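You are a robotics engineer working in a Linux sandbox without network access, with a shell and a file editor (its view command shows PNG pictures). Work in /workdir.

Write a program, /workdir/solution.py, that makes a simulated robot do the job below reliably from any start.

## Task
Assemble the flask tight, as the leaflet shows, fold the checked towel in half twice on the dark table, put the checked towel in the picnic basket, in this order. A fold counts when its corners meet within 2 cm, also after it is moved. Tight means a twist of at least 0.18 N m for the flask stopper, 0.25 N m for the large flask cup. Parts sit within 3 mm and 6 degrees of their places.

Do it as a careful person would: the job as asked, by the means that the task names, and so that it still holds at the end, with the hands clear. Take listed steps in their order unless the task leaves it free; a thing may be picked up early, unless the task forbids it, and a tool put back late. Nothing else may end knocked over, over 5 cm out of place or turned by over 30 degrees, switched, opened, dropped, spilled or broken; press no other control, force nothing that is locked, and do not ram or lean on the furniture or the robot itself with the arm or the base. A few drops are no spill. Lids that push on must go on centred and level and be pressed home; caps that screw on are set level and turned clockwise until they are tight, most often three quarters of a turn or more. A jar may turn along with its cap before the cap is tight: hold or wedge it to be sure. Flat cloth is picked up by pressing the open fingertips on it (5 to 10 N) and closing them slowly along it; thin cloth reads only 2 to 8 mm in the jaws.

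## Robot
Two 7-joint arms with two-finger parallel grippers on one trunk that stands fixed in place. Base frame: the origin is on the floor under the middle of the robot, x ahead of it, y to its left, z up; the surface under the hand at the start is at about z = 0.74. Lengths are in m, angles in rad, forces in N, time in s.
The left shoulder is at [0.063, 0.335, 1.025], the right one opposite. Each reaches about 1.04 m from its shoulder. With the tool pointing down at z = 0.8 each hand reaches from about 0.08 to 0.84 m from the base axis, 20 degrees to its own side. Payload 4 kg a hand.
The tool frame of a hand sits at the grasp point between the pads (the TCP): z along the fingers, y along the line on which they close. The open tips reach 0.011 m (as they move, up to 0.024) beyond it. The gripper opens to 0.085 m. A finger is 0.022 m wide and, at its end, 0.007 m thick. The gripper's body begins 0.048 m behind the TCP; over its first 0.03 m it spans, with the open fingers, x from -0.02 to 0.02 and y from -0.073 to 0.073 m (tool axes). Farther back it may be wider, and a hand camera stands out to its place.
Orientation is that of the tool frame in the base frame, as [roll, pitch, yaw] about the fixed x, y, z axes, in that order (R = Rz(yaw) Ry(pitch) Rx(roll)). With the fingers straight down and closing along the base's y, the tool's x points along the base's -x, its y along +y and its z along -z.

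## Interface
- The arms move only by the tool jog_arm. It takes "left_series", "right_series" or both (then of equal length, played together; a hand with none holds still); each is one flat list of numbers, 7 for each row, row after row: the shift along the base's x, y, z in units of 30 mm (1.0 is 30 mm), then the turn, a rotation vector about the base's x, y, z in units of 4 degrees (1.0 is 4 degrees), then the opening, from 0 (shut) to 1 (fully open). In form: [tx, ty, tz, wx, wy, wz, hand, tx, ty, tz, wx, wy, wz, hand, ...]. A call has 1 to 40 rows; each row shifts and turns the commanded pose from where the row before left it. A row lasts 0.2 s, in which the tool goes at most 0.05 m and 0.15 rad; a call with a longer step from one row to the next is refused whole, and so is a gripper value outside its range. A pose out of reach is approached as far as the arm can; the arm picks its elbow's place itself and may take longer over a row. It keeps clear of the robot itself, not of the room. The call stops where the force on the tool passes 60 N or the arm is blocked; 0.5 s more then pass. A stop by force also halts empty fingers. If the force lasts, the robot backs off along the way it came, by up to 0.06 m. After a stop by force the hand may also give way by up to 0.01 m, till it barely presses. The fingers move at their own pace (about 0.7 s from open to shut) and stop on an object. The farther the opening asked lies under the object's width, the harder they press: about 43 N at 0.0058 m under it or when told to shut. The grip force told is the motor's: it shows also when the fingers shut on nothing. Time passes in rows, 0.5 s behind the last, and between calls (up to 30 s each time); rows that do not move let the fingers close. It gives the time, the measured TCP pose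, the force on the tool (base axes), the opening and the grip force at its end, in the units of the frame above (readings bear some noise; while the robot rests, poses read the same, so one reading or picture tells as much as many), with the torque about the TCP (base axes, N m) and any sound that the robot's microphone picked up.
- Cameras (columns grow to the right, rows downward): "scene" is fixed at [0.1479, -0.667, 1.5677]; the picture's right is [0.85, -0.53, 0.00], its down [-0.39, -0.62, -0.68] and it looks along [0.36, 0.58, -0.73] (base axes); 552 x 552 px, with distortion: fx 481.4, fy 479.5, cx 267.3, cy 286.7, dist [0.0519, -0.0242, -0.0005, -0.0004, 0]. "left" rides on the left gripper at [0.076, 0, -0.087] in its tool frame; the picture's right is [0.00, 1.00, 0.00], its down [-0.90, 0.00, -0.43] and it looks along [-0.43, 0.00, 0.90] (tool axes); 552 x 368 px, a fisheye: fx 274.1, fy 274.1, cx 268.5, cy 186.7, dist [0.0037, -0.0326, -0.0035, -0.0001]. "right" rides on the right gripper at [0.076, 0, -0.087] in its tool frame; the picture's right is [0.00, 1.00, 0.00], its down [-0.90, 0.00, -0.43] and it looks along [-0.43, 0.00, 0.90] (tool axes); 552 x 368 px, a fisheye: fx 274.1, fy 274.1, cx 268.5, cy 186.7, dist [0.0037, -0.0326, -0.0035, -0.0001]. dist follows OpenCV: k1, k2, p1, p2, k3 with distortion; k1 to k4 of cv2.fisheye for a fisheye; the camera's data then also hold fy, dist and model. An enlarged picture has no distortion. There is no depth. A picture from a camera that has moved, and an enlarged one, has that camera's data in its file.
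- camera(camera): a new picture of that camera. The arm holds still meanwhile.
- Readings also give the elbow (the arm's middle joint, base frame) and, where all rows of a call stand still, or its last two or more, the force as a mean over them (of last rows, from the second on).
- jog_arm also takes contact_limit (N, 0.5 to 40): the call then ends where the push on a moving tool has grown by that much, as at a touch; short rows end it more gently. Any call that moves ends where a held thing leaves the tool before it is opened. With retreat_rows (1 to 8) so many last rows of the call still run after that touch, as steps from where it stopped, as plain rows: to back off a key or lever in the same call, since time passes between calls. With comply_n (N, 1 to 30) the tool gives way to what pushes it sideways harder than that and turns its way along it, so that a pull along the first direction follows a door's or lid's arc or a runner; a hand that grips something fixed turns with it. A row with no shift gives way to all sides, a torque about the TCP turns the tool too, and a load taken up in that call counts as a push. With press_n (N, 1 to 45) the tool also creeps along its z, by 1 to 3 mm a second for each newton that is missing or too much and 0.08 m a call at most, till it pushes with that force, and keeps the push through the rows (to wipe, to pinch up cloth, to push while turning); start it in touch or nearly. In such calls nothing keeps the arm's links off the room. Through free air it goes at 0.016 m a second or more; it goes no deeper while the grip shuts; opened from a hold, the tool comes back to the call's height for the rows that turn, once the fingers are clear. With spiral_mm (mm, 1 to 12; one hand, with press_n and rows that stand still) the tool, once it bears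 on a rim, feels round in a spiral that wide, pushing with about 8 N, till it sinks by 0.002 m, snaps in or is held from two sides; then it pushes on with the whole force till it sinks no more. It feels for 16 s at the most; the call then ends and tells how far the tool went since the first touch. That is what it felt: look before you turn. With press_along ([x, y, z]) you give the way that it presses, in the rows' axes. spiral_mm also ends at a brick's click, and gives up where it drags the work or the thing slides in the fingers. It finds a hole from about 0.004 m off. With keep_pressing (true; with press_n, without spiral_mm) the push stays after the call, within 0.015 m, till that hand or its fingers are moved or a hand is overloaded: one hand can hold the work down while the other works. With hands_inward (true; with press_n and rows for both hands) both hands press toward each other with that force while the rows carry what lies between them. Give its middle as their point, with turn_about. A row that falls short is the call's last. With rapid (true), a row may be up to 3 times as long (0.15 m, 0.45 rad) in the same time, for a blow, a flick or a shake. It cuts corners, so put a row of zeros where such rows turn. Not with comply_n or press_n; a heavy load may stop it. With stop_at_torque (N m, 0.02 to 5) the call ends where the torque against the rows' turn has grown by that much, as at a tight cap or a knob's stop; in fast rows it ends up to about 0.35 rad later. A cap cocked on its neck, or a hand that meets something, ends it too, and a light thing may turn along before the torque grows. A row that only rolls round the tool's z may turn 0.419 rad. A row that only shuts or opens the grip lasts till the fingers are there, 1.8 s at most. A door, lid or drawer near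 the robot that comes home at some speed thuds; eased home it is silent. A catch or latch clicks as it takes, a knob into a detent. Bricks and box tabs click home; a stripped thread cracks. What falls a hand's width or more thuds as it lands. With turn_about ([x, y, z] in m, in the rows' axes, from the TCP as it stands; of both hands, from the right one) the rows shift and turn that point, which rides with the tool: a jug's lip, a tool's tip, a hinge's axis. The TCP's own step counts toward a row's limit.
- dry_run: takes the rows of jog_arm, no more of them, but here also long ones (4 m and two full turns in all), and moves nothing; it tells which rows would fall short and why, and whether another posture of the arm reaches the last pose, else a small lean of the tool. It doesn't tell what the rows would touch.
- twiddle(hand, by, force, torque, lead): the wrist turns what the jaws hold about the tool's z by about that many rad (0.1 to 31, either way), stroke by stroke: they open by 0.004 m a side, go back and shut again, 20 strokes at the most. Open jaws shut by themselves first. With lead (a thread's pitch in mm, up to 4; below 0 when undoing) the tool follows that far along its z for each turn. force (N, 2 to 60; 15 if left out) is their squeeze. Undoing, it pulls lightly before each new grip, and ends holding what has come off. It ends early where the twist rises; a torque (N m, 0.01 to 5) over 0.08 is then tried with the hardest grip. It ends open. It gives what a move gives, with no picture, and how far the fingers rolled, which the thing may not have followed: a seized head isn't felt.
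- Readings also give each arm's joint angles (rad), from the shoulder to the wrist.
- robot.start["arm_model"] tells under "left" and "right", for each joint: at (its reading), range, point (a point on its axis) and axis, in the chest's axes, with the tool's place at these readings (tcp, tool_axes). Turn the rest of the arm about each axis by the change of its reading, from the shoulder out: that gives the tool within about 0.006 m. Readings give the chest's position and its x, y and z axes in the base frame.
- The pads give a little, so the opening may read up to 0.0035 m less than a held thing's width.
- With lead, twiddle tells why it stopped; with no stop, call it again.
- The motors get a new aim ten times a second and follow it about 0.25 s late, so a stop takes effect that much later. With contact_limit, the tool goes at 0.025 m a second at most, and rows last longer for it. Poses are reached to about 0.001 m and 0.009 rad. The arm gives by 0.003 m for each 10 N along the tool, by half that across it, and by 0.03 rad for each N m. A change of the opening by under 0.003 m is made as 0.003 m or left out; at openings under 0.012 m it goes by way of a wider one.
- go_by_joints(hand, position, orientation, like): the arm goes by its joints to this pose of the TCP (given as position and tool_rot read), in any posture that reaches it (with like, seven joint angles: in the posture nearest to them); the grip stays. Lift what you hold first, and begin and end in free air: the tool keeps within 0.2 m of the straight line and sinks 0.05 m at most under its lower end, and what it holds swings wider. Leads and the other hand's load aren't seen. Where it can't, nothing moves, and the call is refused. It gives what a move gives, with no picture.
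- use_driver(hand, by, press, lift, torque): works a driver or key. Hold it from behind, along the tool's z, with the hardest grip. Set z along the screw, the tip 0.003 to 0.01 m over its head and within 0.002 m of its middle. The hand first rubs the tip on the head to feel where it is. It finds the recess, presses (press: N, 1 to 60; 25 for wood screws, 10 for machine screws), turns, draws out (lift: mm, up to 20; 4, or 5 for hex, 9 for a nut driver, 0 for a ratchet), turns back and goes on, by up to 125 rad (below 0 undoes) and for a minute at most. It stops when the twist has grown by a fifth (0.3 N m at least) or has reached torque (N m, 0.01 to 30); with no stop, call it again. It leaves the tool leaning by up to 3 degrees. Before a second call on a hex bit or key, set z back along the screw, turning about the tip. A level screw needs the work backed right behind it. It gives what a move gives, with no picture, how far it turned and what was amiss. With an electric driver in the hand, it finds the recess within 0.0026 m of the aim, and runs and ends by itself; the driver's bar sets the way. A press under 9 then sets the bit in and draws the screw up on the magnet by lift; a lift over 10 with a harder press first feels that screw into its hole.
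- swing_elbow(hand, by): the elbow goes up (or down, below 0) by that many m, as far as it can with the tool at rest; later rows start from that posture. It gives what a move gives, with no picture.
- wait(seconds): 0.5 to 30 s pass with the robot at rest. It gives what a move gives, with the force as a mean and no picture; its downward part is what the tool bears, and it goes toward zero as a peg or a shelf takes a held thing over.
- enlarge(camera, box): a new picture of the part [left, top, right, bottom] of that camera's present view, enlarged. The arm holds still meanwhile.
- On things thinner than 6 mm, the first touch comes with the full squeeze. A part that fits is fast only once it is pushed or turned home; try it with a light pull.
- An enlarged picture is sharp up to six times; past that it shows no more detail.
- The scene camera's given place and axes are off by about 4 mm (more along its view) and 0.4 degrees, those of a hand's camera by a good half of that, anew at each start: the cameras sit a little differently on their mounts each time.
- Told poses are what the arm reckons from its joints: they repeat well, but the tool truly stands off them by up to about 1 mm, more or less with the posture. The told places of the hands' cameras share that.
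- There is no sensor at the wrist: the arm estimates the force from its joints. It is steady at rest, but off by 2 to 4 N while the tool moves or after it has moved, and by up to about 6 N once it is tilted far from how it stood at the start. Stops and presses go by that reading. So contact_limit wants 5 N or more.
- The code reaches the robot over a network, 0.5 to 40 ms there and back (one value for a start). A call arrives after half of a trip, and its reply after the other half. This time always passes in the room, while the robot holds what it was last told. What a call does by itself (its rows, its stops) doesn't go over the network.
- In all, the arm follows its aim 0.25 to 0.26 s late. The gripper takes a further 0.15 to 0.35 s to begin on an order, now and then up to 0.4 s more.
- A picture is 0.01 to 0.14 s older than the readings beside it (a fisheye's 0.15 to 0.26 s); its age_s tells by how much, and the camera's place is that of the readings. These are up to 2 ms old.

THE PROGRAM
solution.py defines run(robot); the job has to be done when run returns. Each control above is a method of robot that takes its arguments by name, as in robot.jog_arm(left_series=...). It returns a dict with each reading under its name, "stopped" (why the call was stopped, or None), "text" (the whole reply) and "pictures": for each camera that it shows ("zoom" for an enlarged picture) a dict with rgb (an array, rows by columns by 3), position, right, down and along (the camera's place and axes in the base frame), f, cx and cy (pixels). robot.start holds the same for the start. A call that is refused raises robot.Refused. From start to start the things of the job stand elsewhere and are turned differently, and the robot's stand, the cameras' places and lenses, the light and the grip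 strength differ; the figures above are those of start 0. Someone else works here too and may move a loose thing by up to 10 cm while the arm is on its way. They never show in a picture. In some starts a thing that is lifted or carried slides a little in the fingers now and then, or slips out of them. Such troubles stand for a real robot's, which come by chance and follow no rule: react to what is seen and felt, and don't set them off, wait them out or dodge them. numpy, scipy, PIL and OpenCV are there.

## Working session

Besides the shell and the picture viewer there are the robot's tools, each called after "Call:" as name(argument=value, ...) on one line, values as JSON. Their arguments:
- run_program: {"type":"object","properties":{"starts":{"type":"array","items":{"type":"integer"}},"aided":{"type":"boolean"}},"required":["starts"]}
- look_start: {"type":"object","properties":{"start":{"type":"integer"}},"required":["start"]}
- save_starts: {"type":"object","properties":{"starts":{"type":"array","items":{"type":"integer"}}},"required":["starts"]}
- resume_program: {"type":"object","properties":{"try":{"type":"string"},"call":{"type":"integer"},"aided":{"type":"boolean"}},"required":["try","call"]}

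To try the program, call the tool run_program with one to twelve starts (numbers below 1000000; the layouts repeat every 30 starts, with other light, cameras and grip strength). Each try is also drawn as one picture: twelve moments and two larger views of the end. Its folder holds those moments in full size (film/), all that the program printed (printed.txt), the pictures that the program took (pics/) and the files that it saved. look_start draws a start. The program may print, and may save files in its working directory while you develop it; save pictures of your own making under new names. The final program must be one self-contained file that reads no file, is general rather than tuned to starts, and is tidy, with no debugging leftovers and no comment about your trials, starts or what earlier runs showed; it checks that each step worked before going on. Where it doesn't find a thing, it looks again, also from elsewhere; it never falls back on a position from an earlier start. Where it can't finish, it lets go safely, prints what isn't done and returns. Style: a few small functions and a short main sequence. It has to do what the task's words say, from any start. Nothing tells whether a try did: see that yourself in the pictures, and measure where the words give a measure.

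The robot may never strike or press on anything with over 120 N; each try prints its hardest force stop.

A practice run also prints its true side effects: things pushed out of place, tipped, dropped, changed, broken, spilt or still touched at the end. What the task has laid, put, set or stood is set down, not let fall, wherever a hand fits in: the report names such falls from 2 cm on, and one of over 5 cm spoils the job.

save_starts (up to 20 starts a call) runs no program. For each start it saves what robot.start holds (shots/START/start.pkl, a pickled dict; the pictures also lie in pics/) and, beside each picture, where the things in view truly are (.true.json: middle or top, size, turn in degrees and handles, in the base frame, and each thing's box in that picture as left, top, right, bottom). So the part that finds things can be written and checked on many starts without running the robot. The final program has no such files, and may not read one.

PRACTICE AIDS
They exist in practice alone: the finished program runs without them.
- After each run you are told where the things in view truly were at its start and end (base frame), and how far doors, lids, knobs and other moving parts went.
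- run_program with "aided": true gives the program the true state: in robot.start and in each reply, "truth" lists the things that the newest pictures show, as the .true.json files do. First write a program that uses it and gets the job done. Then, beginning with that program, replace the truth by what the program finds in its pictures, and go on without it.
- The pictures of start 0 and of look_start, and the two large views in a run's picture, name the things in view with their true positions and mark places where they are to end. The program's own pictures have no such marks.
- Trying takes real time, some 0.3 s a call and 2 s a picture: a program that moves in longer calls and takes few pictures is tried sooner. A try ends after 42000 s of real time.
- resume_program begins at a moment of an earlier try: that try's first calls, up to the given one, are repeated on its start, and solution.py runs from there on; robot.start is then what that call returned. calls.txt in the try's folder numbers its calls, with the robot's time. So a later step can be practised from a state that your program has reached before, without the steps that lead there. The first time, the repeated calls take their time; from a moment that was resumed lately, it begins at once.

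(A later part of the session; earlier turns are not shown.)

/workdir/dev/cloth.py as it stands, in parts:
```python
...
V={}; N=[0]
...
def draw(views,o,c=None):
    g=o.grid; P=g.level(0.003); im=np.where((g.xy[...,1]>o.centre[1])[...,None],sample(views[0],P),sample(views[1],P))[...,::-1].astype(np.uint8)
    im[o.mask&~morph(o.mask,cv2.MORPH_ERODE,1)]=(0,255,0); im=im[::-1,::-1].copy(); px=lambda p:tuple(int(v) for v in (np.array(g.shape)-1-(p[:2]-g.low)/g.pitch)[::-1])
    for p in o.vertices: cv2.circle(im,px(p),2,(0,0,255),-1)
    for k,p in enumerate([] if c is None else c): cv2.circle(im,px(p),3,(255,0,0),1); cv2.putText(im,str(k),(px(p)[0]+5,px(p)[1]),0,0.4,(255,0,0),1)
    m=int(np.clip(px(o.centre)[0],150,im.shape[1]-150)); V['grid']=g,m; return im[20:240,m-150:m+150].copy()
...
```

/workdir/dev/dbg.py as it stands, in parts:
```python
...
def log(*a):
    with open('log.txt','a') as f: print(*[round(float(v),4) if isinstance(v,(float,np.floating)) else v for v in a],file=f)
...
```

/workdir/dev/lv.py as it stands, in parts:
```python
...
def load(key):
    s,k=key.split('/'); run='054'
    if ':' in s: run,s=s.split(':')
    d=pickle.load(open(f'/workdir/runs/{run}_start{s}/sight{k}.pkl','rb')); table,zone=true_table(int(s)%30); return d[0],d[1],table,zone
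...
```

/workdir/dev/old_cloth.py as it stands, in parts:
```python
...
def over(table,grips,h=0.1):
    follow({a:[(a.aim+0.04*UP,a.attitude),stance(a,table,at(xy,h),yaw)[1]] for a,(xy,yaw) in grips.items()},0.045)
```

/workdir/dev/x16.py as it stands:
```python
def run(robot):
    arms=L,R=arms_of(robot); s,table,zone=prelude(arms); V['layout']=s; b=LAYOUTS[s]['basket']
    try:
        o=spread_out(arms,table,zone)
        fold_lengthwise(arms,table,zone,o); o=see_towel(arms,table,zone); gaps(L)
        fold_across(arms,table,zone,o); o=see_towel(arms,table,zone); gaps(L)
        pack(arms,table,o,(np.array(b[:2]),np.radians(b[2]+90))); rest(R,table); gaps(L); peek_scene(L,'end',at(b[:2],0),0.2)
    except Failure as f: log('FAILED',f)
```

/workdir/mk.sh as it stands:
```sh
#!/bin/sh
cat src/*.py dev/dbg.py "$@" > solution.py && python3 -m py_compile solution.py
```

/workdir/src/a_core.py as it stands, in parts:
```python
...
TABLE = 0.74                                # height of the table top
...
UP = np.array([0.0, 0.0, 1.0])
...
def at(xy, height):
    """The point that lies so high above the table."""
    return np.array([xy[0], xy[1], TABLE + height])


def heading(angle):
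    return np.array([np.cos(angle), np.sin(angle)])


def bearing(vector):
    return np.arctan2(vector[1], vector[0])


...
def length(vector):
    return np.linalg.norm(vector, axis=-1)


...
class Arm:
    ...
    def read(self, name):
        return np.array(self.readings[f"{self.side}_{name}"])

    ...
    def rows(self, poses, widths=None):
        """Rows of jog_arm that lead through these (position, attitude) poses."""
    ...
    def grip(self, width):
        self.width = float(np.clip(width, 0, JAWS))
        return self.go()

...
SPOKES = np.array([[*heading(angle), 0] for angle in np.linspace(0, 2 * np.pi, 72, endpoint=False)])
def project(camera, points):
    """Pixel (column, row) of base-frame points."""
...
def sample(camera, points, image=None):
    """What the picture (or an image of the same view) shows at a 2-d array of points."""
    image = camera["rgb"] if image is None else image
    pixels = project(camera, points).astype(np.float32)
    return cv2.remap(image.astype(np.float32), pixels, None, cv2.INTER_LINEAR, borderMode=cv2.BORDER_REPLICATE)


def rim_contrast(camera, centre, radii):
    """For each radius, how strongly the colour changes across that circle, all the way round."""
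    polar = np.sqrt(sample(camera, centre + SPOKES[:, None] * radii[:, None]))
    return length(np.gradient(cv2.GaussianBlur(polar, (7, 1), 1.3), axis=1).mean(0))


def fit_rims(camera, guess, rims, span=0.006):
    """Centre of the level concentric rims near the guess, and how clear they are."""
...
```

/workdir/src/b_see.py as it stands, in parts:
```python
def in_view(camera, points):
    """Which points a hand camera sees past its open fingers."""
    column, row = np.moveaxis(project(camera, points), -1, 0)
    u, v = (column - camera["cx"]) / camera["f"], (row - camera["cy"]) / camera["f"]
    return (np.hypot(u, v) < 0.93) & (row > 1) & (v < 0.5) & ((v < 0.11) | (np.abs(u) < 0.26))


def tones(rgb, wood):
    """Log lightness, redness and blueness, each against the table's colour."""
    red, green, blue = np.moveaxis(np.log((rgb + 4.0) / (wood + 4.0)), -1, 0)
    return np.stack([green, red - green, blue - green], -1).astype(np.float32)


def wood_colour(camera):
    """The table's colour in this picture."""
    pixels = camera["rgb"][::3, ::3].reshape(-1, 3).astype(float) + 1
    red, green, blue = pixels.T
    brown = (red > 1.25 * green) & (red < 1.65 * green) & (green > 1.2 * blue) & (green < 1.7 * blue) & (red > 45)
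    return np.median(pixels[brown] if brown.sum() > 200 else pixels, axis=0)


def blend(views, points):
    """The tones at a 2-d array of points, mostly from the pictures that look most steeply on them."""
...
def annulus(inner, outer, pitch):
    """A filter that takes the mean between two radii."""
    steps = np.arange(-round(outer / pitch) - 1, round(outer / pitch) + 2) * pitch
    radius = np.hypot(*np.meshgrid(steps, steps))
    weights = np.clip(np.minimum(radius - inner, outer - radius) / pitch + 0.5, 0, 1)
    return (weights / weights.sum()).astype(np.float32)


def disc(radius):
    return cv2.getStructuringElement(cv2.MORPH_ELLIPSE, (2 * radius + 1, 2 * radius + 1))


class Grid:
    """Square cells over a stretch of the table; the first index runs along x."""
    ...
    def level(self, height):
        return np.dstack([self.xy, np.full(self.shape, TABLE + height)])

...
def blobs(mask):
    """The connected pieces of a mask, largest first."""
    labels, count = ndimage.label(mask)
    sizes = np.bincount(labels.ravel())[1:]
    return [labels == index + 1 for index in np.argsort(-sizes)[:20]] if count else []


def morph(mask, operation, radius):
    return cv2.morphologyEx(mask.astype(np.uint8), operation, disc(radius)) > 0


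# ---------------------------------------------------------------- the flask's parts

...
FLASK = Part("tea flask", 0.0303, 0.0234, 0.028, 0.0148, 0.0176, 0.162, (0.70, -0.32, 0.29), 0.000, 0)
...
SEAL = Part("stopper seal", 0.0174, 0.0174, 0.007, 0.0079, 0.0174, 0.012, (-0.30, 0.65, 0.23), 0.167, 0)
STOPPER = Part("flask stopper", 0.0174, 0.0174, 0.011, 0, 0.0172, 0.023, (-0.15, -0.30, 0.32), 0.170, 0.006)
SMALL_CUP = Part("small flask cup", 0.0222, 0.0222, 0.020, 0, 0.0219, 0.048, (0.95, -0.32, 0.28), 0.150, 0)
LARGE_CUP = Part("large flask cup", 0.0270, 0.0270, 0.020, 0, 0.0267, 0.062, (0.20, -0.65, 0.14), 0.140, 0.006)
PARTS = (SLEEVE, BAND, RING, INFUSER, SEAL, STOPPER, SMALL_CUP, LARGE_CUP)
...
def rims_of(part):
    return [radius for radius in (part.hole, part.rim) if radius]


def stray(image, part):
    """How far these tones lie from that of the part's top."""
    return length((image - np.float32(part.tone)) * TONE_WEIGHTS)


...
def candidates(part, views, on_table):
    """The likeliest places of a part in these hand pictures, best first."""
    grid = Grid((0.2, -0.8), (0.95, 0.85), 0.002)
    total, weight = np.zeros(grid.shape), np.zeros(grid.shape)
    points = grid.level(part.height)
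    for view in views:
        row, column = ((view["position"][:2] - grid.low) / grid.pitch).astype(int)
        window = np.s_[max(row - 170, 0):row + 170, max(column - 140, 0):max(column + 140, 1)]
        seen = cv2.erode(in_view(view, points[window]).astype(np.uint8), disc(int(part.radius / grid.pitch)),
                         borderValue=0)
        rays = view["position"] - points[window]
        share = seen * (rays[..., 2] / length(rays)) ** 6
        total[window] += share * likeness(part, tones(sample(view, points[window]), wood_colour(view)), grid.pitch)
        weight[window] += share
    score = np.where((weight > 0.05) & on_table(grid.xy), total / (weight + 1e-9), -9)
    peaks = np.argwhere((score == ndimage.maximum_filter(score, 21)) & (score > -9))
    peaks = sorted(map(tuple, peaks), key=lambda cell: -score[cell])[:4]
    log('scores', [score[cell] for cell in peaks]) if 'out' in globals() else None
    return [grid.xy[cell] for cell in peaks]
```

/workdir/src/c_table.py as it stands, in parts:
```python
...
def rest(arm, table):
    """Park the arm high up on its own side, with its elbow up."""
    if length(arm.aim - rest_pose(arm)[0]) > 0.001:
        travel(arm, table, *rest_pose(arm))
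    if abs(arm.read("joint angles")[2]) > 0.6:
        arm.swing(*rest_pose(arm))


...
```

View /tmp/m.png

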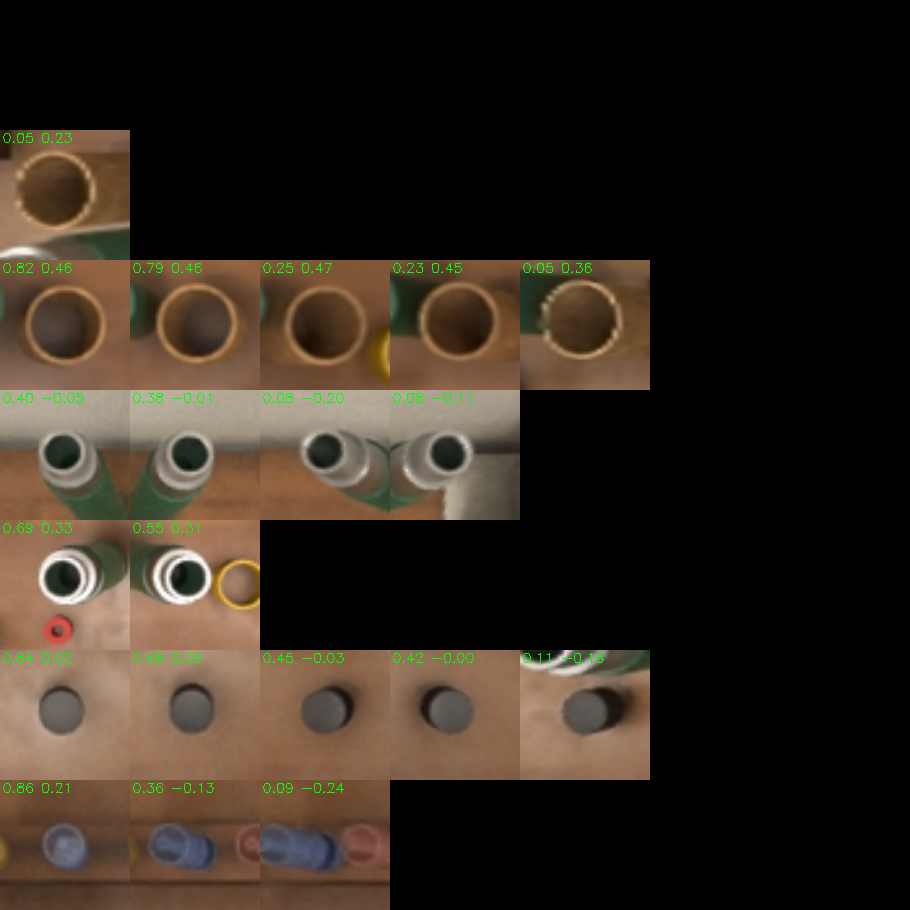

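```bash
cd /workdir; cat > /tmp/d1.py <<'E'
import sys; sys.argv=sys.argv[:1]
exec(open('/workdir/dev/sv.py').read().split("if __name__")[0])
byname={p.name:p for p in (FLASK,*PARTS)}
D=[d for f in sorted(glob.glob('/workdir/runs/056_start*/drops.pkl')) for d in pickle.load(open(f,'rb'))]; D.sort(key=lambda d:(d[0],d[1]['tilt']))
for n,t,w,v,_ in D:
    p=byname[n]; wood=wood_colour(w); c=np.array(t['centre'])
    if t['tilt']<5 or t['tilt']>175:
        centre,con=fit_rims(v,at(c,p.height),rims_of(p),0.006); r=np.arange(0.003,p.rim+0.003,0.0002); pr=rim_contrast(v,centre,r)
        inner=(r>p.hole+0.0012)&(r<p.rim-0.0015); face=sample(v,(centre+max((p.hole+p.rim)/2,p.rim-0.003)*SPOKES)[None])
        k=np.argmax(pr*inner)
        print(n,t['tilt'],'c %.2f u %.2f inner %.2f at %.1f'%(con/len(rims_of(p)),np.percentile(stray(tones(face,wood),p),80),pr[k]*inner[k],1000*r[k]),'peaks',[(round(1000*r[i],1),round(float(pr[i]),2)) for i in range(1,len(r)-1) if pr[i-1]<pr[i]>pr[i+1] and pr[i]>0.07] if p in(SEAL,STOPPER,SMALL_CUP,LARGE_CUP) else '')
    else:
        print(n,t['tilt'],'tone',np.round(np.median(tones(sample(v,(c+0.004*SPOKES)[None]),wood)[0],0),2),t)
E
python3 /tmp/d1.py | sed 's/np.float64//g' | cut -c1-190
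```

```text
cork sleeve 0 c 0.95 u 0.08 inner 0.01 at 28.6 peaks 
cork sleeve 0 c 0.73 u 0.13 inner 0.00 at 28.6 peaks 
cork sleeve 0 c 0.77 u 0.14 inner 0.01 at 28.6 peaks 
cork sleeve 0 c 0.97 u 0.14 inner 0.00 at 28.6 peaks 
cork sleeve 90 tone [ 0.07 -0.01 -0.15] {'centre': [0.615, 0.141, 0.771], 'yaw': 70.0, 'tilt': 90, 'foot_top_z': [0.732, 0.81]}
cork sleeve 180 c 0.96 u 0.11 inner 0.07 at 28.6 peaks 
flask stopper 0 c 0.01 u 0.74 inner 0.03 at 5.2 peaks []
flask stopper 35 tone [-0.75 -0.25  0.24] {'centre': [0.618, 0.167, 0.753], 'yaw': -49.0, 'tilt': 35, 'foot_top_z': [0.73, 0.776]}
flask stopper 90 tone [-0.54 -0.29  0.25] {'centre': [0.32, 0.275, 0.758], 'yaw': -171.0, 'tilt': 90, 'foot_top_z': [0.733, 0.782]}
flask stopper 180 c 0.17 u 0.29 inner 0.43 at 6.0 peaks [((6.0), 0.43), ((7.2), 0.25), ((16.4), 0.32)]
grip band 0 c 0.82 u 0.37 inner 0.00 at 28.6 peaks 
grip band 0 c 0.02 u 0.79 inner 0.00 at 28.6 peaks 
grip band 0 c 0.05 u 0.74 inner 0.03 at 28.6 peaks 
grip band 90 tone [ 0.45 -0.06 -0.98] {'centre': [0.489, 0.152, 0.771], 'yaw': 133.0, 'tilt': 90, 'foot_top_z': [0.728, 0.813]}
large flask cup 0 c 0.03 u 1.01 inner 0.03 at 13.6 peaks []
large flask cup 0 c 0.06 u 1.11 inner 0.07 at 18.6 peaks [((26.6), 0.1), ((28.4), 0.11)]
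large flask cup 0 c 0.05 u 0.97 inner 0.03 at 7.8 peaks [((27.4), 0.08)]
large flask cup 90 tone [-0.21 -0.66  0.04] {'centre': [0.504, 0.06, 0.767], 'yaw': -83.0, 'tilt': 90, 'foot_top_z': [0.731, 0.804]}
leaf infuser 0 c 0.01 u 0.74 inner 0.01 at 12.4 peaks 
leaf infuser 0 c 0.02 u 0.71 inner 0.02 at 13.4 peaks 
leaf infuser 84 tone [-0.13 -0.28  0.25] {'centre': [0.448, 0.281, 0.756], 'yaw': -128.0, 'tilt': 84, 'foot_top_z': [0.732, 0.78]}
leaf infuser 84 tone [ 0.18 -0.26  0.22] {'centre': [0.728, 0.261, 0.756], 'yaw': -178.0, 'tilt': 84, 'foot_top_z': [0.728, 0.783]}
shoulder ring 0 c 0.93 u 0.30 inner 0.03 at 25.2 peaks 
shoulder ring 0 c 0.02 u 0.48 inner 0.04 at 25.4 peaks 
shoulder ring 0 c 0.13 u 0.51 inner 0.10 at 26.6 peaks 
shoulder ring 0 c 0.01 u 0.39 inner 0.01 at 26.6 peaks 
shoulder ring 0 c 1.00 u 0.35 inner 0.02 at 26.6 peaks 
shoulder ring 0 c 0.01 u 0.46 inner 0.01 at 26.2 peaks 
small flask cup 0 c 1.19 u 0.18 inner 0.04 at 20.2 peaks [((21.6), 1.66)]
small flask cup 0 c 0.09 u 0.83 inner 0.03 at 8.8 peaks [((21.4), 0.12)]
small flask cup 0 c 0.01 u 0.74 inner 0.02 at 19.4 peaks []
small flask cup 0 c 0.02 u 0.78 inner 0.01 at 13.2 peaks []
small flask cup 90 tone [ 0.57 -0.27  0.22] {'centre': [0.306, -0.139, 0.762], 'yaw': 158.0, 'tilt': 90, 'foot_top_z': [0.739, 0.785]}
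stopper seal 0 c 0.05 u 1.02 inner 0.03 at 15.4 peaks [((7.2), 0.09)]
stopper seal 0 c 0.23 u 1.40 inner 0.06 at 9.2 peaks [((6.4), 0.63), ((7.4), 0.36), ((17.4), 0.31)]
stopper seal 0 c 0.02 u 1.06 inner 0.02 at 15.8 peaks []
stopper seal 172 tone [-0.05 -0.1   0.1 ] {'centre': [0.503, -0.064, 0.748], 'yaw': -34.0, 'tilt': 172, 'foot_top_z': [0.74, 0.757]}
stopper seal 180 c 0.74 u 0.24 inner 0.60 at 9.6 peaks [((5.6), 0.16), ((8.0), 1.33), ((9.6), 0.6), ((11.0), 0.15), ((17.2), 0.61)]
stopper seal 180 c 0.85 u 0.24 inner 0.58 at 9.4 peaks [((5.6), 0.12), ((7.8), 1.6), ((9.4), 0.58), ((11.0), 0.16), ((17.0), 0.67)]
tea flask 0 c 0.03 u 0.70 inner 0.02 at 16.0 peaks 
tea flask 0 c 0.03 u 0.71 inner 0.04 at 16.0 peaks 
tea flask 92 tone [-0.35 -0.7   0.03] {'centre': [0.41, 0.157, 0.769], 'yaw': 135.0, 'tilt': 92, 'foot_top_z': [0.727, 0.81]}
tea flask 92 tone [-0.05 -0.54  0.09] {'centre': [0.536, 0.344, 0.769], 'yaw': -51.0, 'tilt': 92, 'foot_top_z': [0.734, 0.803]}
```

```bash
cd /workdir; cp src/d_flask.py dev/old_d_055.py; cp src/c_table.py dev/old_c_055.py; cat dev/k.py
python3 - <<'E'
s=open('/workdir/src/b_see.py').read()
s=s.replace("    log('scores', [score[cell] for cell in peaks]) if 'out' in globals() else None\n","")
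i=s.index("# ---------------------------------------------------------------- the flask's parts")
s=s[:i]+'''def peaks(grid, score, least, count):
    """The places of the highest separate peaks of a score."""
    cells = np.argwhere((score == ndimage.maximum_filter(score, round(0.04 / grid.pitch))) & (score > least))
    cells = sorted(map(tuple, cells), key=lambda cell: -score[cell])[:count]
    V["scores"] = [score[cell] for cell in cells]
    return [grid.xy[cell] for cell in cells]


# ---------------------------------------------------------------- the flask's parts

# Sizes in m. radius: of the outline; waist: where the pads take it, so far (hold) under its top;
# hole, rim: radii of the top face; tone: that face's colour, as tones() gives it; clear: the least contrast of its rims;
# seat: height of the part's foot in the finished flask; thread: how far it screws down to that.
Part = namedtuple("Part", "name radius waist hold hole rim height tone clear seat thread")
FLASK = Part("tea flask", 0.0303, 0.0234, 0.028, 0.0148, 0.0176, 0.162, (0.55, -0.32, 0.29), 0.5, 0.000, 0)
SLEEVE = Part("cork sleeve", 0.0303, 0.0303, 0.008, 0.0273, 0.0303, 0.060, (0.25, -0.04, -0.05), 0.4, 0.030, 0)
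BAND = Part("grip band", 0.0303, 0.0303, 0.010, 0.0273, 0.0303, 0.018, (0.42, -0.08, -0.65), 0.5, 0.090, 0)
RING = Part("shoulder ring", 0.0282, 0.0282, 0.008, 0.0239, 0.0282, 0.010, (0.15, 0.20, -0.12), 0.4, 0.130, 0)
INFUSER = Part("leaf infuser", 0.0173, 0.0173, 0.005, 0.0109, 0.0173, 0.050, (0.70, -0.31, 0.31), 0.6, 0.120, 0)
SEAL = Part("stopper seal", 0.0174, 0.0174, 0.007, 0.0079, 0.0174, 0.012, (-0.30, 0.65, 0.23), 0.45, 0.167, 0)
STOPPER = Part("flask stopper", 0.0174, 0.0174, 0.011, 0, 0.0172, 0.023, (-0.15, -0.28, 0.29), 0.5, 0.170, 0.006)
SMALL_CUP = Part("small flask cup", 0.0222, 0.0222, 0.020, 0, 0.0219, 0.048, (0.95, -0.32, 0.28), 0.7, 0.150, 0)
LARGE_CUP = Part("large flask cup", 0.0270, 0.0270, 0.020, 0, 0.0267, 0.062, (0.20, -0.65, 0.14), 0.18, 0.140, 0.0045)
PARTS = (SLEEVE, BAND, RING, INFUSER, SEAL, STOPPER, SMALL_CUP, LARGE_CUP)
TONE_WEIGHTS = np.array([0.4, 1.5, 1.0], np.float32)

# A part that has fallen over. hue: the redness and blueness of its side; profile: (radius, height) from the foot up;
# grip: the (radius, height) where it is taken; tilts: the angles from upright at which it may have come to rest.
Shape = namedtuple("Shape", "hue profile grip tilts")
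LYING, UPSIDE_DOWN = np.pi / 2, np.pi
SHAPES = {
    FLASK.name: Shape((-0.6, 0.06), ((0.03, 0), (0.03, 0.03), (0.027, 0.03), (0.027, 0.13), (0.018, 0.162)),
                      (0.0267, 0.09), (LYING,)),
    SLEEVE.name: Shape((-0.02, -0.16), ((0.0303, 0), (0.0303, 0.06)), (0.0303, 0.03), (LYING,)),
    BAND.name: Shape((-0.06, -0.9), ((0.0303, 0), (0.0303, 0.018)), (0.0303, 0.009), (LYING,)),
    RING.name: Shape((0.25, -0.25), ((0.0282, 0), (0.0282, 0.01)), (0.0282, 0.005), (LYING,)),
    INFUSER.name: Shape((-0.28, 0.24), ((0.013, 0), (0.0135, 0.042), (0.0173, 0.042), (0.0173, 0.05)),
                        (0.0173, 0.044), (LYING - 0.1, UPSIDE_DOWN)),
    SEAL.name: Shape((0.65, 0.2), ((0.0095, 0), (0.0095, 0.005), (0.0174, 0.005), (0.0174, 0.012)),
                     (0.0174, 0.007), (LYING, UPSIDE_DOWN)),
    STOPPER.name: Shape((-0.28, 0.25), ((0.007, 0), (0.007, 0.007), (0.0174, 0.007), (0.0174, 0.023)),
                        (0.0174, 0.015), (0.6, LYING, UPSIDE_DOWN)),
    SMALL_CUP.name: Shape((-0.28, 0.23), ((0.0222, 0), (0.0222, 0.048)), (0.0222, 0.024), (LYING, UPSIDE_DOWN)),
    LARGE_CUP.name: Shape((-0.65, 0.06), ((0.027, 0), (0.027, 0.062)), (0.027, 0.031), (LYING, UPSIDE_DOWN))}


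def rims_of(part):
    return [radius for radius in (part.hole, part.rim) if radius]


def stray(image, part):
    """How far these tones lie from that of the part's top."""
    return length((image - np.float32(part.tone)) * TONE_WEIGHTS)


def likeness(part, image, pitch):
    """For each cell of a level view in tones, how much it looks like the middle of the part's top."""
    def mean(values, inner, outer):
        return cv2.filter2D(values, -1, annulus(inner, outer, pitch))

    radius = 0.022 if part is FLASK else part.rim
    inner = part.hole + 0.0007 if part.hole else -1
    face = mean(image, inner, radius - 0.0007)
    contrast = [length(face - mean(image, radius + 0.002, radius + 0.006))]
    if part.hole:
        contrast.append(length(face - mean(image, part.hole - 0.005, part.hole - 0.001)))
    contrast = np.minimum(np.mean(contrast, 0), 2 * np.min(contrast, 0)).clip(0, 0.6 if part.hole else 0.3)
    return contrast - 2 * mean(stray(image, part), inner, radius - 0.0007)


def candidates(part, views, on_table):
    """The likeliest places of an upright part in these hand pictures, best first."""
    grid = Grid((0.2, -0.8), (0.95, 0.85), 0.002)
    total, weight = np.zeros(grid.shape), np.zeros(grid.shape)
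    points = grid.level(part.height)
    for view in views:
        row, column = ((view["position"][:2] - grid.low) / grid.pitch).astype(int)
        window = np.s_[max(row - 140, 0):row + 140, max(column - 130, 0):max(column + 130, 1)]
        seen = cv2.erode(in_view(view, points[window]).astype(np.uint8), disc(int(part.radius / grid.pitch)),
                         borderValue=0)
        rays = view["position"] - points[window]
        share = seen * (rays[..., 2] / length(rays)) ** 6
        total[window] += share * likeness(part, tones(sample(view, points[window]), wood_colour(view)), grid.pitch)
        weight[window] += share
    return peaks(grid, np.where((weight > 0.05) & on_table(grid.xy), total / (weight + 1e-9), -9), -0.6, 3)


def hue_share(image, shape):
    """From 0 for the table to 1 where these tones have the hue of the part's side."""
    along, across = np.moveaxis(image[..., 1:] @ [shape.hue, (-shape.hue[1], shape.hue[0])] / np.dot(shape.hue, shape.hue), -1, 0)
    return np.clip(2.2 * (along - 0.3), 0, 1) * np.clip(2 - 3 * np.abs(across), 0, 1)


def fallen_candidates(part, views, on_table):
    """The likeliest places of a part that may lie any way up, best first."""
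    grid, shape = Grid((0.2, -0.8), (0.95, 0.85), 0.003), SHAPES[part.name]
    share = hue_share(blend(views, grid.level(part.radius)), shape)
    blur = np.hypot(part.radius, part.height / 2) / 2 / grid.pitch
    score = ndimage.gaussian_filter(share, blur) - ndimage.gaussian_filter(share, 2 * blur)
    return peaks(grid, score * on_table(grid.xy), 0.06, 3)


def grip_height(shape, tilt):
    """How high above the table a part's grip lies when it rests at this tilt."""
    return max(radius * np.sin(tilt) - (height - shape.grip[1]) * np.cos(tilt) for radius, height in shape.profile)


def silhouette(camera, shape, xy, tilt, toward):
    """The pixels that a part covers when its grip is at xy and it is tilted toward this bearing."""
    axes = Rotation.from_euler("ZY", [toward, tilt]).as_matrix()
    circles = [project(camera, at(xy, grip_height(shape, tilt)) + (radius * SPOKES + (height - shape.grip[1]) * UP) @ axes.T)
               for radius, height in shape.profile]
    mask = np.zeros(camera["rgb"].shape[:2], np.uint8)
    for pair in zip(circles, circles[1:]):
        cv2.fillConvexPoly(mask, cv2.convexHull(np.int32(16 * np.vstack(pair))), 255, cv2.LINE_AA, 4)
    return mask / 255


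def fit_silhouette(camera, wood, shape, xy):
    """(overlap, xy, tilt, toward) of the resting pose whose silhouette best covers the part's hue in a close-up."""
    share = hue_share(tones(cv2.GaussianBlur(camera["rgb"], (0, 0), 1.5), wood), shape)

    def overlap(pose, tilt):
        mask = silhouette(camera, shape, pose[:2], tilt, pose[2])
        return (mask * share).sum() / (mask.sum() + ((1 - mask) * share * near).sum())

    grid = Grid(xy - 0.12, xy + 0.12, 0.002)
    pixels = project(camera, grid.level(shape.grip[0]))
    shown = np.all((pixels > 0) & (pixels < share.shape[::-1]), -1)
    pieces = blobs(morph(shown & (sample(camera, grid.level(shape.grip[0]), share) > 0.5), cv2.MORPH_CLOSE, 1))
    if not pieces:
        return 0, xy, 0, 0
    middle = grid.xy[pieces[0]].mean(0)
    near = morph(max(blobs(share > 0.5), key=np.sum), cv2.MORPH_DILATE, 3)
    fits = []
    for tilt in shape.tilts:
        ahead = (shape.grip[1] - shape.profile[-1][1] / 2) * np.sin(tilt)
        rough = max((np.append(middle + ahead * heading(toward), toward) for toward in np.arange(24) * np.pi / 12),
                    key=lambda pose: overlap(pose, tilt))
        for start in (rough, np.append(2 * middle - rough[:2], rough[2] + np.pi)):
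            best = optimize.minimize(lambda pose: -overlap(pose, tilt), start, method="Nelder-Mead", options={
                "initial_simplex": start + np.vstack([np.zeros(3), np.diag([0.003, 0.003, 0.15])]), "maxfev": 70})
            fits.append((-best.fun, best.x[:2], tilt, best.x[2]))
    V["fits"] = [(round(fit[0], 2), round(fit[2], 1)) for fit in fits]
    return max(fits, key=lambda fit: fit[0])
'''
open('/workdir/src/b_see.py','w').write(s)
E
./mk.sh dev/layouts.py dev/cloth.py dev/x16.py
cat > /tmp/d2.py <<'E'
import sys; sys.argv=sys.argv[:1]
exec(open('/workdir/dev/sv.py').read().split("if __name__")[0])
byname={p.name:p for p in (FLASK,*PARTS)}
D=[d for f in sorted(glob.glob('/workdir/runs/056_start*/drops.pkl')) for d in pickle.load(open(f,'rb'))]; D.sort(key=lambda d:(d[0],d[1]['tilt'])); ims=[]
for n,t,w,v,st_ in D:
    if t['tilt']<5: continue
    p=byname[n]; wood=wood_colour(w); c=np.array(t['centre']); t0=time.time(); sh=SHAPES[n]
    others=np.array([s['centre'][:2] for k,s in st_.items() if k!=n])
    cs=fallen_candidates(p,[w],lambda xy:in_view(w,np.dstack([xy,xy[...,0]*0+TABLE]))&(length(xy[...,None,:]-others).min(-1)>0.03)); sc=np.round(V['scores'],2)
    f=fit_silhouette(v,wood,sh,c[:2]+0.005)
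    print(n,t['tilt'],'cand',[round(1000*length(x-c[:2])) for x in cs],sc,'fit %.2f'%f[0],np.round(1000*(f[1]-c[:2])),round(np.degrees(f[2])),V['fits'],'%.1fs'%(time.time()-t0))
    im=v['rgb'][...,::-1].copy(); m=silhouette(v,sh,*f[1:])>0.5; im[m&~morph(m,cv2.MORPH_ERODE,2)]=(0,255,0)
    q=project(v,[at(f[1],0.02),at(f[1]+0.02*heading(f[3]),0.02)]).astype(int); cv2.arrowedLine(im,tuple(q[0].tolist()),tuple(q[1].tolist()),(255,0,0),2)
    s_=np.uint8(255*hue_share(tones(cv2.GaussianBlur(v['rgb'],(0,0),1.5),wood),sh))
    ims+=[cv2.resize(im,(150,150)),cv2.merge([cv2.resize(s_,(150,150))]*3)]
ims+=[ims[0]*0]*(-len(ims)%8); cv2.imwrite('/tmp/m.png',np.vstack([np.hstack(ims[i:i+8]) for i in range(0,len(ims),8)]))
E
python3 /tmp/d2.py | sed 's/np.float64//g; s/[()]//g' | cut -c1-190
```

```text
exec(open('/workdir/solution.py').read())
def fake(side):
    a=Arm.__new__(Arm); a.side=side; a.winding=-1 if side=='left' else 1; a.shoulder=np.array([0.06,-0.33*a.winding,1.025]); return a
L,R=fake('left'),fake('right')
if __name__=='__main__':
  for s in range(30):
    table,zone=true_table(s); b=LAYOUTS[s]['basket']
    y=next((y for y in zone.y+np.arange(0,0.4,0.02) if clamp_pose(R,table,y-0.07)),None)
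    try: w=np.round(basket_way(R,(np.array(b[:2]),np.radians(b[2]+90)))[0][1],2)
    except Failure as f: w=f
    print(s,round(table.front,2),round(zone.y,2),y and (round(y,2),clamp_pose(R,table,y-0.07)[1]),w)
cork sleeve 90 cand [552, 118, 298] [0.22 0.2  0.2 ] fit 0.51 [ -7. -77.] 90 [0.51, 1.6, 0.51, 1.6] 0.3s
cork sleeve 180 cand [60, 172, 611] [0.27 0.24 0.22] fit 0.55 [-20. -73.] 90 [0.55, 1.6, 0.55, 1.6] 0.2s
flask stopper 35 cand [635, 326, 566] [0.33 0.31 0.22] fit 0.00 [5. 5.] 0 [0.55, 1.6, 0.55, 1.6] 0.1s
flask stopper 90 cand [151] [0.1] fit 0.00 [5. 5.] 0 [0.55, 1.6, 0.55, 1.6] 0.1s
flask stopper 180 cand [195, 481, 184] [0.12 0.09 0.08] fit 0.00 [5. 5.] 0 [0.55, 1.6, 0.55, 1.6] 0.1s
grip band 90 cand [585] [0.2] fit 0.00 [5. 5.] 0 [0.55, 1.6, 0.55, 1.6] 0.1s
large flask cup 90 cand [5, 343, 407] [0.44 0.28 0.23] fit 0.96 [ 2. -2.] 90 [0.96, 1.6, 0.96, 1.6, 0.77, 3.1, 0.77, 3.1] 0.4s
leaf infuser 84 cand [393, 98] [0.25 0.09] fit 0.00 [5. 5.] 0 [0.96, 1.6, 0.96, 1.6, 0.77, 3.1, 0.77, 3.1] 0.1s
leaf infuser 84 cand [236, 720] [0.1  0.07] fit 0.00 [5. 5.] 0 [0.96, 1.6, 0.96, 1.6, 0.77, 3.1, 0.77, 3.1] 0.1s
small flask cup 90 cand [333] [0.08] fit 0.00 [5. 5.] 0 [0.96, 1.6, 0.96, 1.6, 0.77, 3.1, 0.77, 3.1] 0.1s
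stopper seal 172 cand [709, 18] [0.34 0.16] fit 0.37 [-3. 11.] 90 [0.37, 1.6, 0.3, 1.6, 0.21, 3.1, 0.21, 3.1] 0.4s
stopper seal 180 cand [435, 4] [0.33 0.2 ] fit 0.29 [ 3. -1.] 180 [0.29, 1.6, 0.24, 1.6, 0.29, 3.1, 0.29, 3.1] 0.4s
stopper seal 180 cand [373, 15] [0.31 0.11] fit 0.31 [3. 3.] 180 [0.23, 1.6, 0.26, 1.6, 0.31, 3.1, 0.31, 3.1] 0.4s
tea flask 92 cand [17, 162] [0.25 0.12] fit 0.83 [31. 29.] 90 [0.83, 1.6, 0.79, 1.6] 0.3s
tea flask 92 cand [22, 381] [0.26 0.08] fit 0.93 [25.  7.] 90 [0.93, 1.6, 0.92, 1.6] 0.3s
```

View /tmp/m.png

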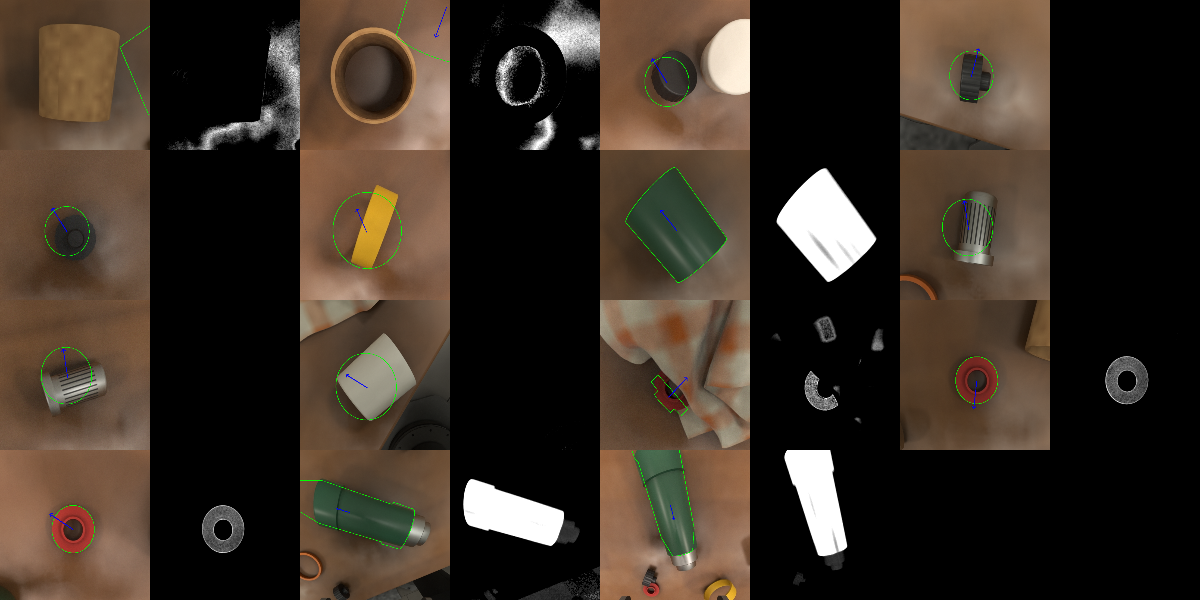

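```bash
cd /workdir; python3 - <<'E'
s=open('/workdir/src/b_see.py').read()
s=s.replace("""    along, across = np.moveaxis(image[..., 1:] @ [shape.hue, (-shape.hue[1], shape.hue[0])] / np.dot(shape.hue, shape.hue), -1, 0)
    return np.clip(2.2 * (along - 0.3), 0, 1) * np.clip(2 - 3 * np.abs(across), 0, 1)""","""    ratio = (image[..., 1] + 1j * image[..., 2]) / complex(*shape.hue)
    return np.clip(3 * (ratio.real - 0.45), 0, 1) * np.clip(2 - 3 * np.abs(ratio.imag), 0, 1)""")
s=s.replace("((0.03, 0), (0.03, 0.03), (0.027, 0.03), (0.027, 0.13), (0.018, 0.162)),\n                      (0.0267","((0.03, 0), (0.03, 0.03), (0.0267, 0.03), (0.0267, 0.13)),\n                      (0.0267")
open('/workdir/src/b_see.py','w').write(s)
E
./mk.sh dev/layouts.py dev/cloth.py dev/x16.py; python3 /tmp/d2.py | sed 's/np.float64//g; s/[()]//g' | cut -c1-190
```

```text
cork sleeve 90 cand [4, 583, 485] [0.41 0.39 0.22] fit 0.99 [ 4. -2.] 90 [0.99, 1.6, 0.99, 1.6] 0.3s
cork sleeve 180 cand [538, 449, 554] [0.33 0.32 0.24] fit 0.28 [ 7. -1.] 90 [0.28, 1.6, 0.28, 1.6] 0.3s
flask stopper 35 cand [578, 708, 9] [0.4  0.37 0.35] fit 0.75 [ -8. -45.] 34 [0.74, 0.6, 0.75, 0.6, 0.63, 1.6, 0.59, 1.6, 0.68, 3.1, 0.68, 3.1] 0.6s
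flask stopper 90 cand [419, 544, 5] [0.43 0.34 0.31] fit 0.54 [-58.  34.] 34 [0.54, 0.6, 0.54, 0.6, 0.5, 1.6, 0.53, 1.6, 0.51, 3.1, 0.51, 3.1] 0.6s
flask stopper 180 cand [2, 231, 501] [0.45 0.34 0.26] fit 0.90 [-3.  2.] 180 [0.83, 0.6, 0.84, 0.6, 0.7, 1.6, 0.72, 1.6, 0.9, 3.1, 0.9, 3.1] 0.6s
grip band 90 cand [27] [0.19] fit 0.96 [ 4. -1.] 90 [0.96, 1.6, 0.96, 1.6] 0.2s
large flask cup 90 cand [8, 343, 407] [0.43 0.26 0.21] fit 0.95 [ 2. -2.] 90 [0.95, 1.6, 0.95, 1.6, 0.76, 3.1, 0.76, 3.1] 0.4s
leaf infuser 84 cand [452, 3, 335] [0.41 0.34 0.34] fit 0.79 [-16.   1.] 84 [0.72, 1.5, 0.79, 1.5, 0.53, 3.1, 0.53, 3.1] 0.4s
leaf infuser 84 cand [195, 816, 653] [0.33 0.21 0.21] fit 0.71 [-8. 19.] 84 [0.71, 1.5, 0.68, 1.5, 0.52, 3.1, 0.52, 3.1] 0.4s
small flask cup 90 cand [2, 361, 107] [0.41 0.37 0.28] fit 0.60 [-48.   4.] 90 [0.6, 1.6, 0.6, 1.6, 0.59, 3.1, 0.59, 3.1] 0.4s
stopper seal 172 cand [727, 18] [0.41 0.28] fit 0.66 [-1. 10.] 90 [0.66, 1.6, 0.52, 1.6, 0.41, 3.1, 0.41, 3.1] 0.4s
stopper seal 180 cand [1, 446] [0.35 0.28] fit 0.79 [ 3. -1.] 180 [0.31, 1.6, 0.38, 1.6, 0.79, 3.1, 0.79, 3.1] 0.4s
stopper seal 180 cand [382, 11] [0.32 0.24] fit 0.78 [3. 3.] 180 [0.32, 1.6, 0.39, 1.6, 0.78, 3.1, 0.78, 3.1] 0.4s
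tea flask 92 cand [17, 162] [0.25 0.12] fit 0.96 [ -4. -10.] 90 [0.93, 1.6, 0.96, 1.6] 0.3s
tea flask 92 cand [22] [0.26] fit 0.94 [-3. -0.] 90 [0.94, 1.6, 0.92, 1.6] 0.3s
```

View /tmp/m.png

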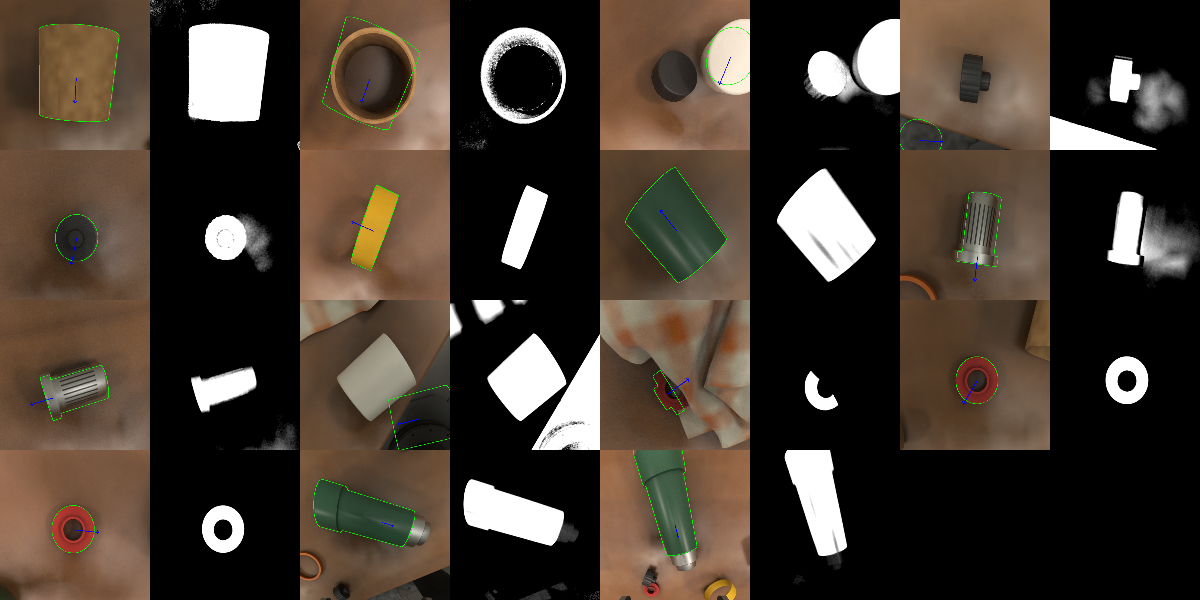

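```bash
cd /workdir; python3 - <<'E'
s=open('/workdir/src/b_see.py').read()
i=s.index("# A part that has fallen over."); j=s.index("def rims_of")
s=s[:i]+'''# A part that has fallen over. hue: the redness and blueness of its side; light: the range of its lightness;
# profile: (radius, height) from the foot up; grip: the (radius, height) where it is taken;
# tilts: the angles from upright at which it may have come to rest.
Shape = namedtuple("Shape", "hue light profile grip tilts")
LYING, UPSIDE_DOWN = np.pi / 2, np.pi
SHAPES = {
    FLASK.name: Shape((-0.6, 0.06), (-3, 3), ((0.03, 0), (0.03, 0.03), (0.0267, 0.03), (0.0267, 0.13)),
                      (0.0267, 0.09), (LYING,)),
    SLEEVE.name: Shape((-0.02, -0.15), (-0.8, 3), ((0.0303, 0), (0.0303, 0.06)), (0.0303, 0.03), (LYING,)),
    BAND.name: Shape((-0.06, -0.7), (-0.8, 3), ((0.0303, 0), (0.0303, 0.018)), (0.0303, 0.009), (LYING,)),
    RING.name: Shape((0.22, -0.18), (-0.8, 3), ((0.0282, 0), (0.0282, 0.01)), (0.0282, 0.005), (LYING,)),
    INFUSER.name: Shape((-0.27, 0.23), (-3, 3), ((0.014, 0), (0.014, 0.042), (0.0173, 0.042), (0.0173, 0.05)),
                        (0.0173, 0.044), (LYING - 0.1, UPSIDE_DOWN)),
    SEAL.name: Shape((0.6, 0.2), (-3, 0.3), ((0.0095, 0), (0.0095, 0.005), (0.0174, 0.005), (0.0174, 0.012)),
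                     (0.0174, 0.007), (LYING, UPSIDE_DOWN)),
    STOPPER.name: Shape((-0.25, 0.24), (-3, -0.1), ((0.007, 0), (0.007, 0.007), (0.0174, 0.007), (0.0174, 0.023)),
                        (0.0174, 0.015), (0.6, LYING, UPSIDE_DOWN)),
    SMALL_CUP.name: Shape((-0.27, 0.22), (-0.3, 3), ((0.0222, 0), (0.0222, 0.048)), (0.0222, 0.024), (LYING, UPSIDE_DOWN)),
    LARGE_CUP.name: Shape((-0.6, 0.06), (-3, 3), ((0.027, 0), (0.027, 0.062)), (0.027, 0.031), (LYING, UPSIDE_DOWN))}


'''+s[j:]
i=s.index("def hue_share")
s=s[:i]+'''def hue_share(image, shape):
    """From 0 for the table to 1 where these tones are those of the part's side."""
    ratio = (image[..., 1] + 1j * image[..., 2]) / complex(*shape.hue)
    lit = (shape.light[0] < image[..., 0]) & (image[..., 0] < shape.light[1])
    return np.float32(lit * np.clip(2.5 * (ratio.real - 0.55), 0, 1) * np.clip(2 - 3 * np.abs(ratio.imag), 0, 1))


def extent(part):
    """How far a part reaches from its middle."""
    return np.hypot(part.radius, part.height / 2)


def fallen_candidates(part, views, on_table):
    """The likeliest places of a part that may lie any way up, best first."""
    grid, blur = Grid((0.2, -0.8), (0.95, 0.85), 0.003), extent(part) / 0.006
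    share = hue_share(blend(views, grid.level(part.radius)), SHAPES[part.name])
    score = ndimage.gaussian_filter(share, blur) - ndimage.gaussian_filter(share, 2 * blur)
    return peaks(grid, score * on_table(grid.xy), 0.06, 3)


def grip_height(shape, tilt):
    """How high above the table a part's grip lies when it rests at this tilt."""
    return max(radius * np.sin(tilt) - (height - shape.grip[1]) * np.cos(tilt) for radius, height in shape.profile)


def silhouette(lens, grid, shape, grip, tilt, toward):
    """The cells of the table that a part hides from the lens, with its grip at this point and tilted that way."""
    axes = Rotation.from_euler("ZY", [toward, tilt]).as_matrix()
    rays = np.array([grip + (radius * SPOKES + (height - shape.grip[1]) * UP) @ axes.T - lens
                     for radius, height in shape.profile])
    circles = ((lens + rays * (TABLE - lens[2]) / rays[..., 2:])[..., 1::-1] - grid.low[::-1]) / grid.pitch
    mask = np.zeros(grid.shape, np.uint8)
    for pair in zip(circles, circles[1:]):
        cv2.fillConvexPoly(mask, cv2.convexHull(np.int32(16 * np.vstack(pair))), 1, shift=4)
    return mask > 0


def fit_silhouette(camera, wood, part, xy):
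    """(merit, xy of the grip, tilt, toward) for the resting pose near xy that best explains a close-up."""
    shape, lens, play_cells = SHAPES[part.name], camera["position"], 30
    grid = Grid(xy - 1.3 * extent(part) - 0.035, xy + 1.3 * extent(part) + 0.035, 0.0007)
    share = hue_share(tones(sample(camera, grid.level(0), cv2.blur(camera["rgb"], (3, 3))), wood), shape)
    fits = []
    for tilt in shape.tilts:
        height = grip_height(shape, tilt)
        for toward in np.arange(1 if tilt == UPSIDE_DOWN else 48) * np.pi / 24:
            grip = xy + (shape.grip[1] - shape.profile[-1][1] / 2) * np.sin(tilt) * heading(toward)
            mask = silhouette(lens, grid, shape, at(grip, height), tilt, toward)[(slice(play_cells, -play_cells),) * 2]
            inner, outer = mask & ~morph(mask, cv2.MORPH_ERODE, 4), morph(mask, cv2.MORPH_DILATE, 4) & ~mask
            response = cv2.matchTemplate(share, np.float32(inner / inner.sum() - outer / outer.sum()), cv2.TM_CCORR)
            shift = (np.array(cv2.minMaxLoc(response)[3][::-1]) - play_cells) * grid.pitch
            fits.append((response.max(), grip + shift * (1 - height / (lens[2] - TABLE)), tilt, toward))
    V["fits"] = [(round(max(f[0] for f in fits if f[2] == t), 2), round(t, 1)) for t in shape.tilts]
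    return max(fits, key=lambda fit: fit[0])
'''
open('/workdir/src/b_see.py','w').write(s)
s=open('/tmp/d2.py').read()
s=s.replace("fit_silhouette(v,wood,sh,c[:2]+0.005)","fit_silhouette(v,wood,p,c[:2]+0.007)")
s=s.replace("im=v['rgb'][...,::-1].copy(); m=silhouette(v,sh,*f[1:])>0.5;","g=Grid(c[:2]-0.1*(1+(p is FLASK)*0.3)+0.03,c[:2]+0.1*(1+(p is FLASK)*0.3)-0.03,0.0007); im=sample(v,g.level(0))[...,::-1].astype(np.uint8).copy(); m=silhouette(v['position'],g,sh,at(f[1],grip_height(sh,f[2])),*f[2:]);")
s=s.replace("q=project(v,[at(f[1],0.02),at(f[1]+0.02*heading(f[3]),0.02)]).astype(int)","q=((np.array([f[1],f[1]+0.02*heading(f[3])])-g.low)/g.pitch)[:,::-1].astype(int)").replace("MORPH_ERODE,2","MORPH_ERODE,1")
s=s.replace("tones(cv2.GaussianBlur(v['rgb'],(0,0),1.5),wood)","tones(sample(v,g.level(0)),wood)")
s=s.replace("&(length(xy[...,None,:]-others).min(-1)>0.03))","&(length(xy[...,None,:]-others).min(-1)>0.03)&(length(xy-c[:2])<0.25)&(abs(xy[...,0]-0.55)<0.24))")
open('/tmp/d2.py','w').write(s)
E
./mk.sh dev/layouts.py dev/cloth.py dev/x16.py; python3 /tmp/d2.py | sed 's/np.float..//g; s/[()]//g' | cut -c1-190
```

```text
cork sleeve 90 cand [4] [0.38] fit 0.77 [ 4. -2.] 90 [0.77, 1.6] 0.3s
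cork sleeve 180 cand [219, 28, 26] [0.1  0.09 0.07] fit 0.16 [ 0. -2.] 90 [0.16, 1.6] 0.2s
flask stopper 35 cand [9, 186, 159] [0.38 0.23 0.07] fit 0.42 [  5. -11.] 34 [0.42, 0.6, 0.42, 1.6, 0.4, 3.1] 0.2s
flask stopper 90 cand [6] [0.31] fit 0.49 [4. 4.] 90 [0.25, 0.6, 0.49, 1.6, 0.25, 3.1] 0.2s
flask stopper 180 cand [4, 137, 140] [0.44 0.19 0.18] fit 0.63 [-4.  2.] 180 [0.42, 0.6, 0.44, 1.6, 0.63, 3.1] 0.2s
grip band 90 cand [27] [0.2] fit 0.74 [ 3. -2.] 90 [0.74, 1.6] 0.2s
large flask cup 90 cand [8] [0.41] fit 0.58 [ 1. -3.] 90 [0.58, 1.6, 0.22, 3.1] 0.2s
leaf infuser 84 cand [3, 176, 247] [0.34 0.31 0.23] fit 0.39 [-14.   8.] 84 [0.39, 1.5, 0.23, 3.1] 0.2s
leaf infuser 84 cand [199, 185] [0.31 0.1 ] fit 0.32 [ 1. 19.] 84 [0.32, 1.5, 0.2, 3.1] 0.2s
small flask cup 90 cand [6, 184, 215] [0.41 0.12 0.11] fit 0.76 [ 1. -5.] 90 [0.76, 1.6, 0.26, 3.1] 0.2s
stopper seal 172 cand [18] [0.25] fit 0.46 [-0. 10.] 90 [0.46, 1.6, 0.43, 3.1] 0.1s
stopper seal 180 cand [1] [0.33] fit 0.93 [ 3. -1.] 180 [0.41, 1.6, 0.93, 3.1] 0.1s
stopper seal 180 cand [12] [0.21] fit 0.83 [4. 3.] 180 [0.39, 1.6, 0.83, 3.1] 0.1s
tea flask 92 cand [17, 162] [0.24 0.11] fit 0.46 [31. 30.] 90 [0.46, 1.6] 0.3s
tea flask 92 cand [22] [0.23] fit 0.35 [-1.  1.] 90 [0.35, 1.6] 0.3s
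```

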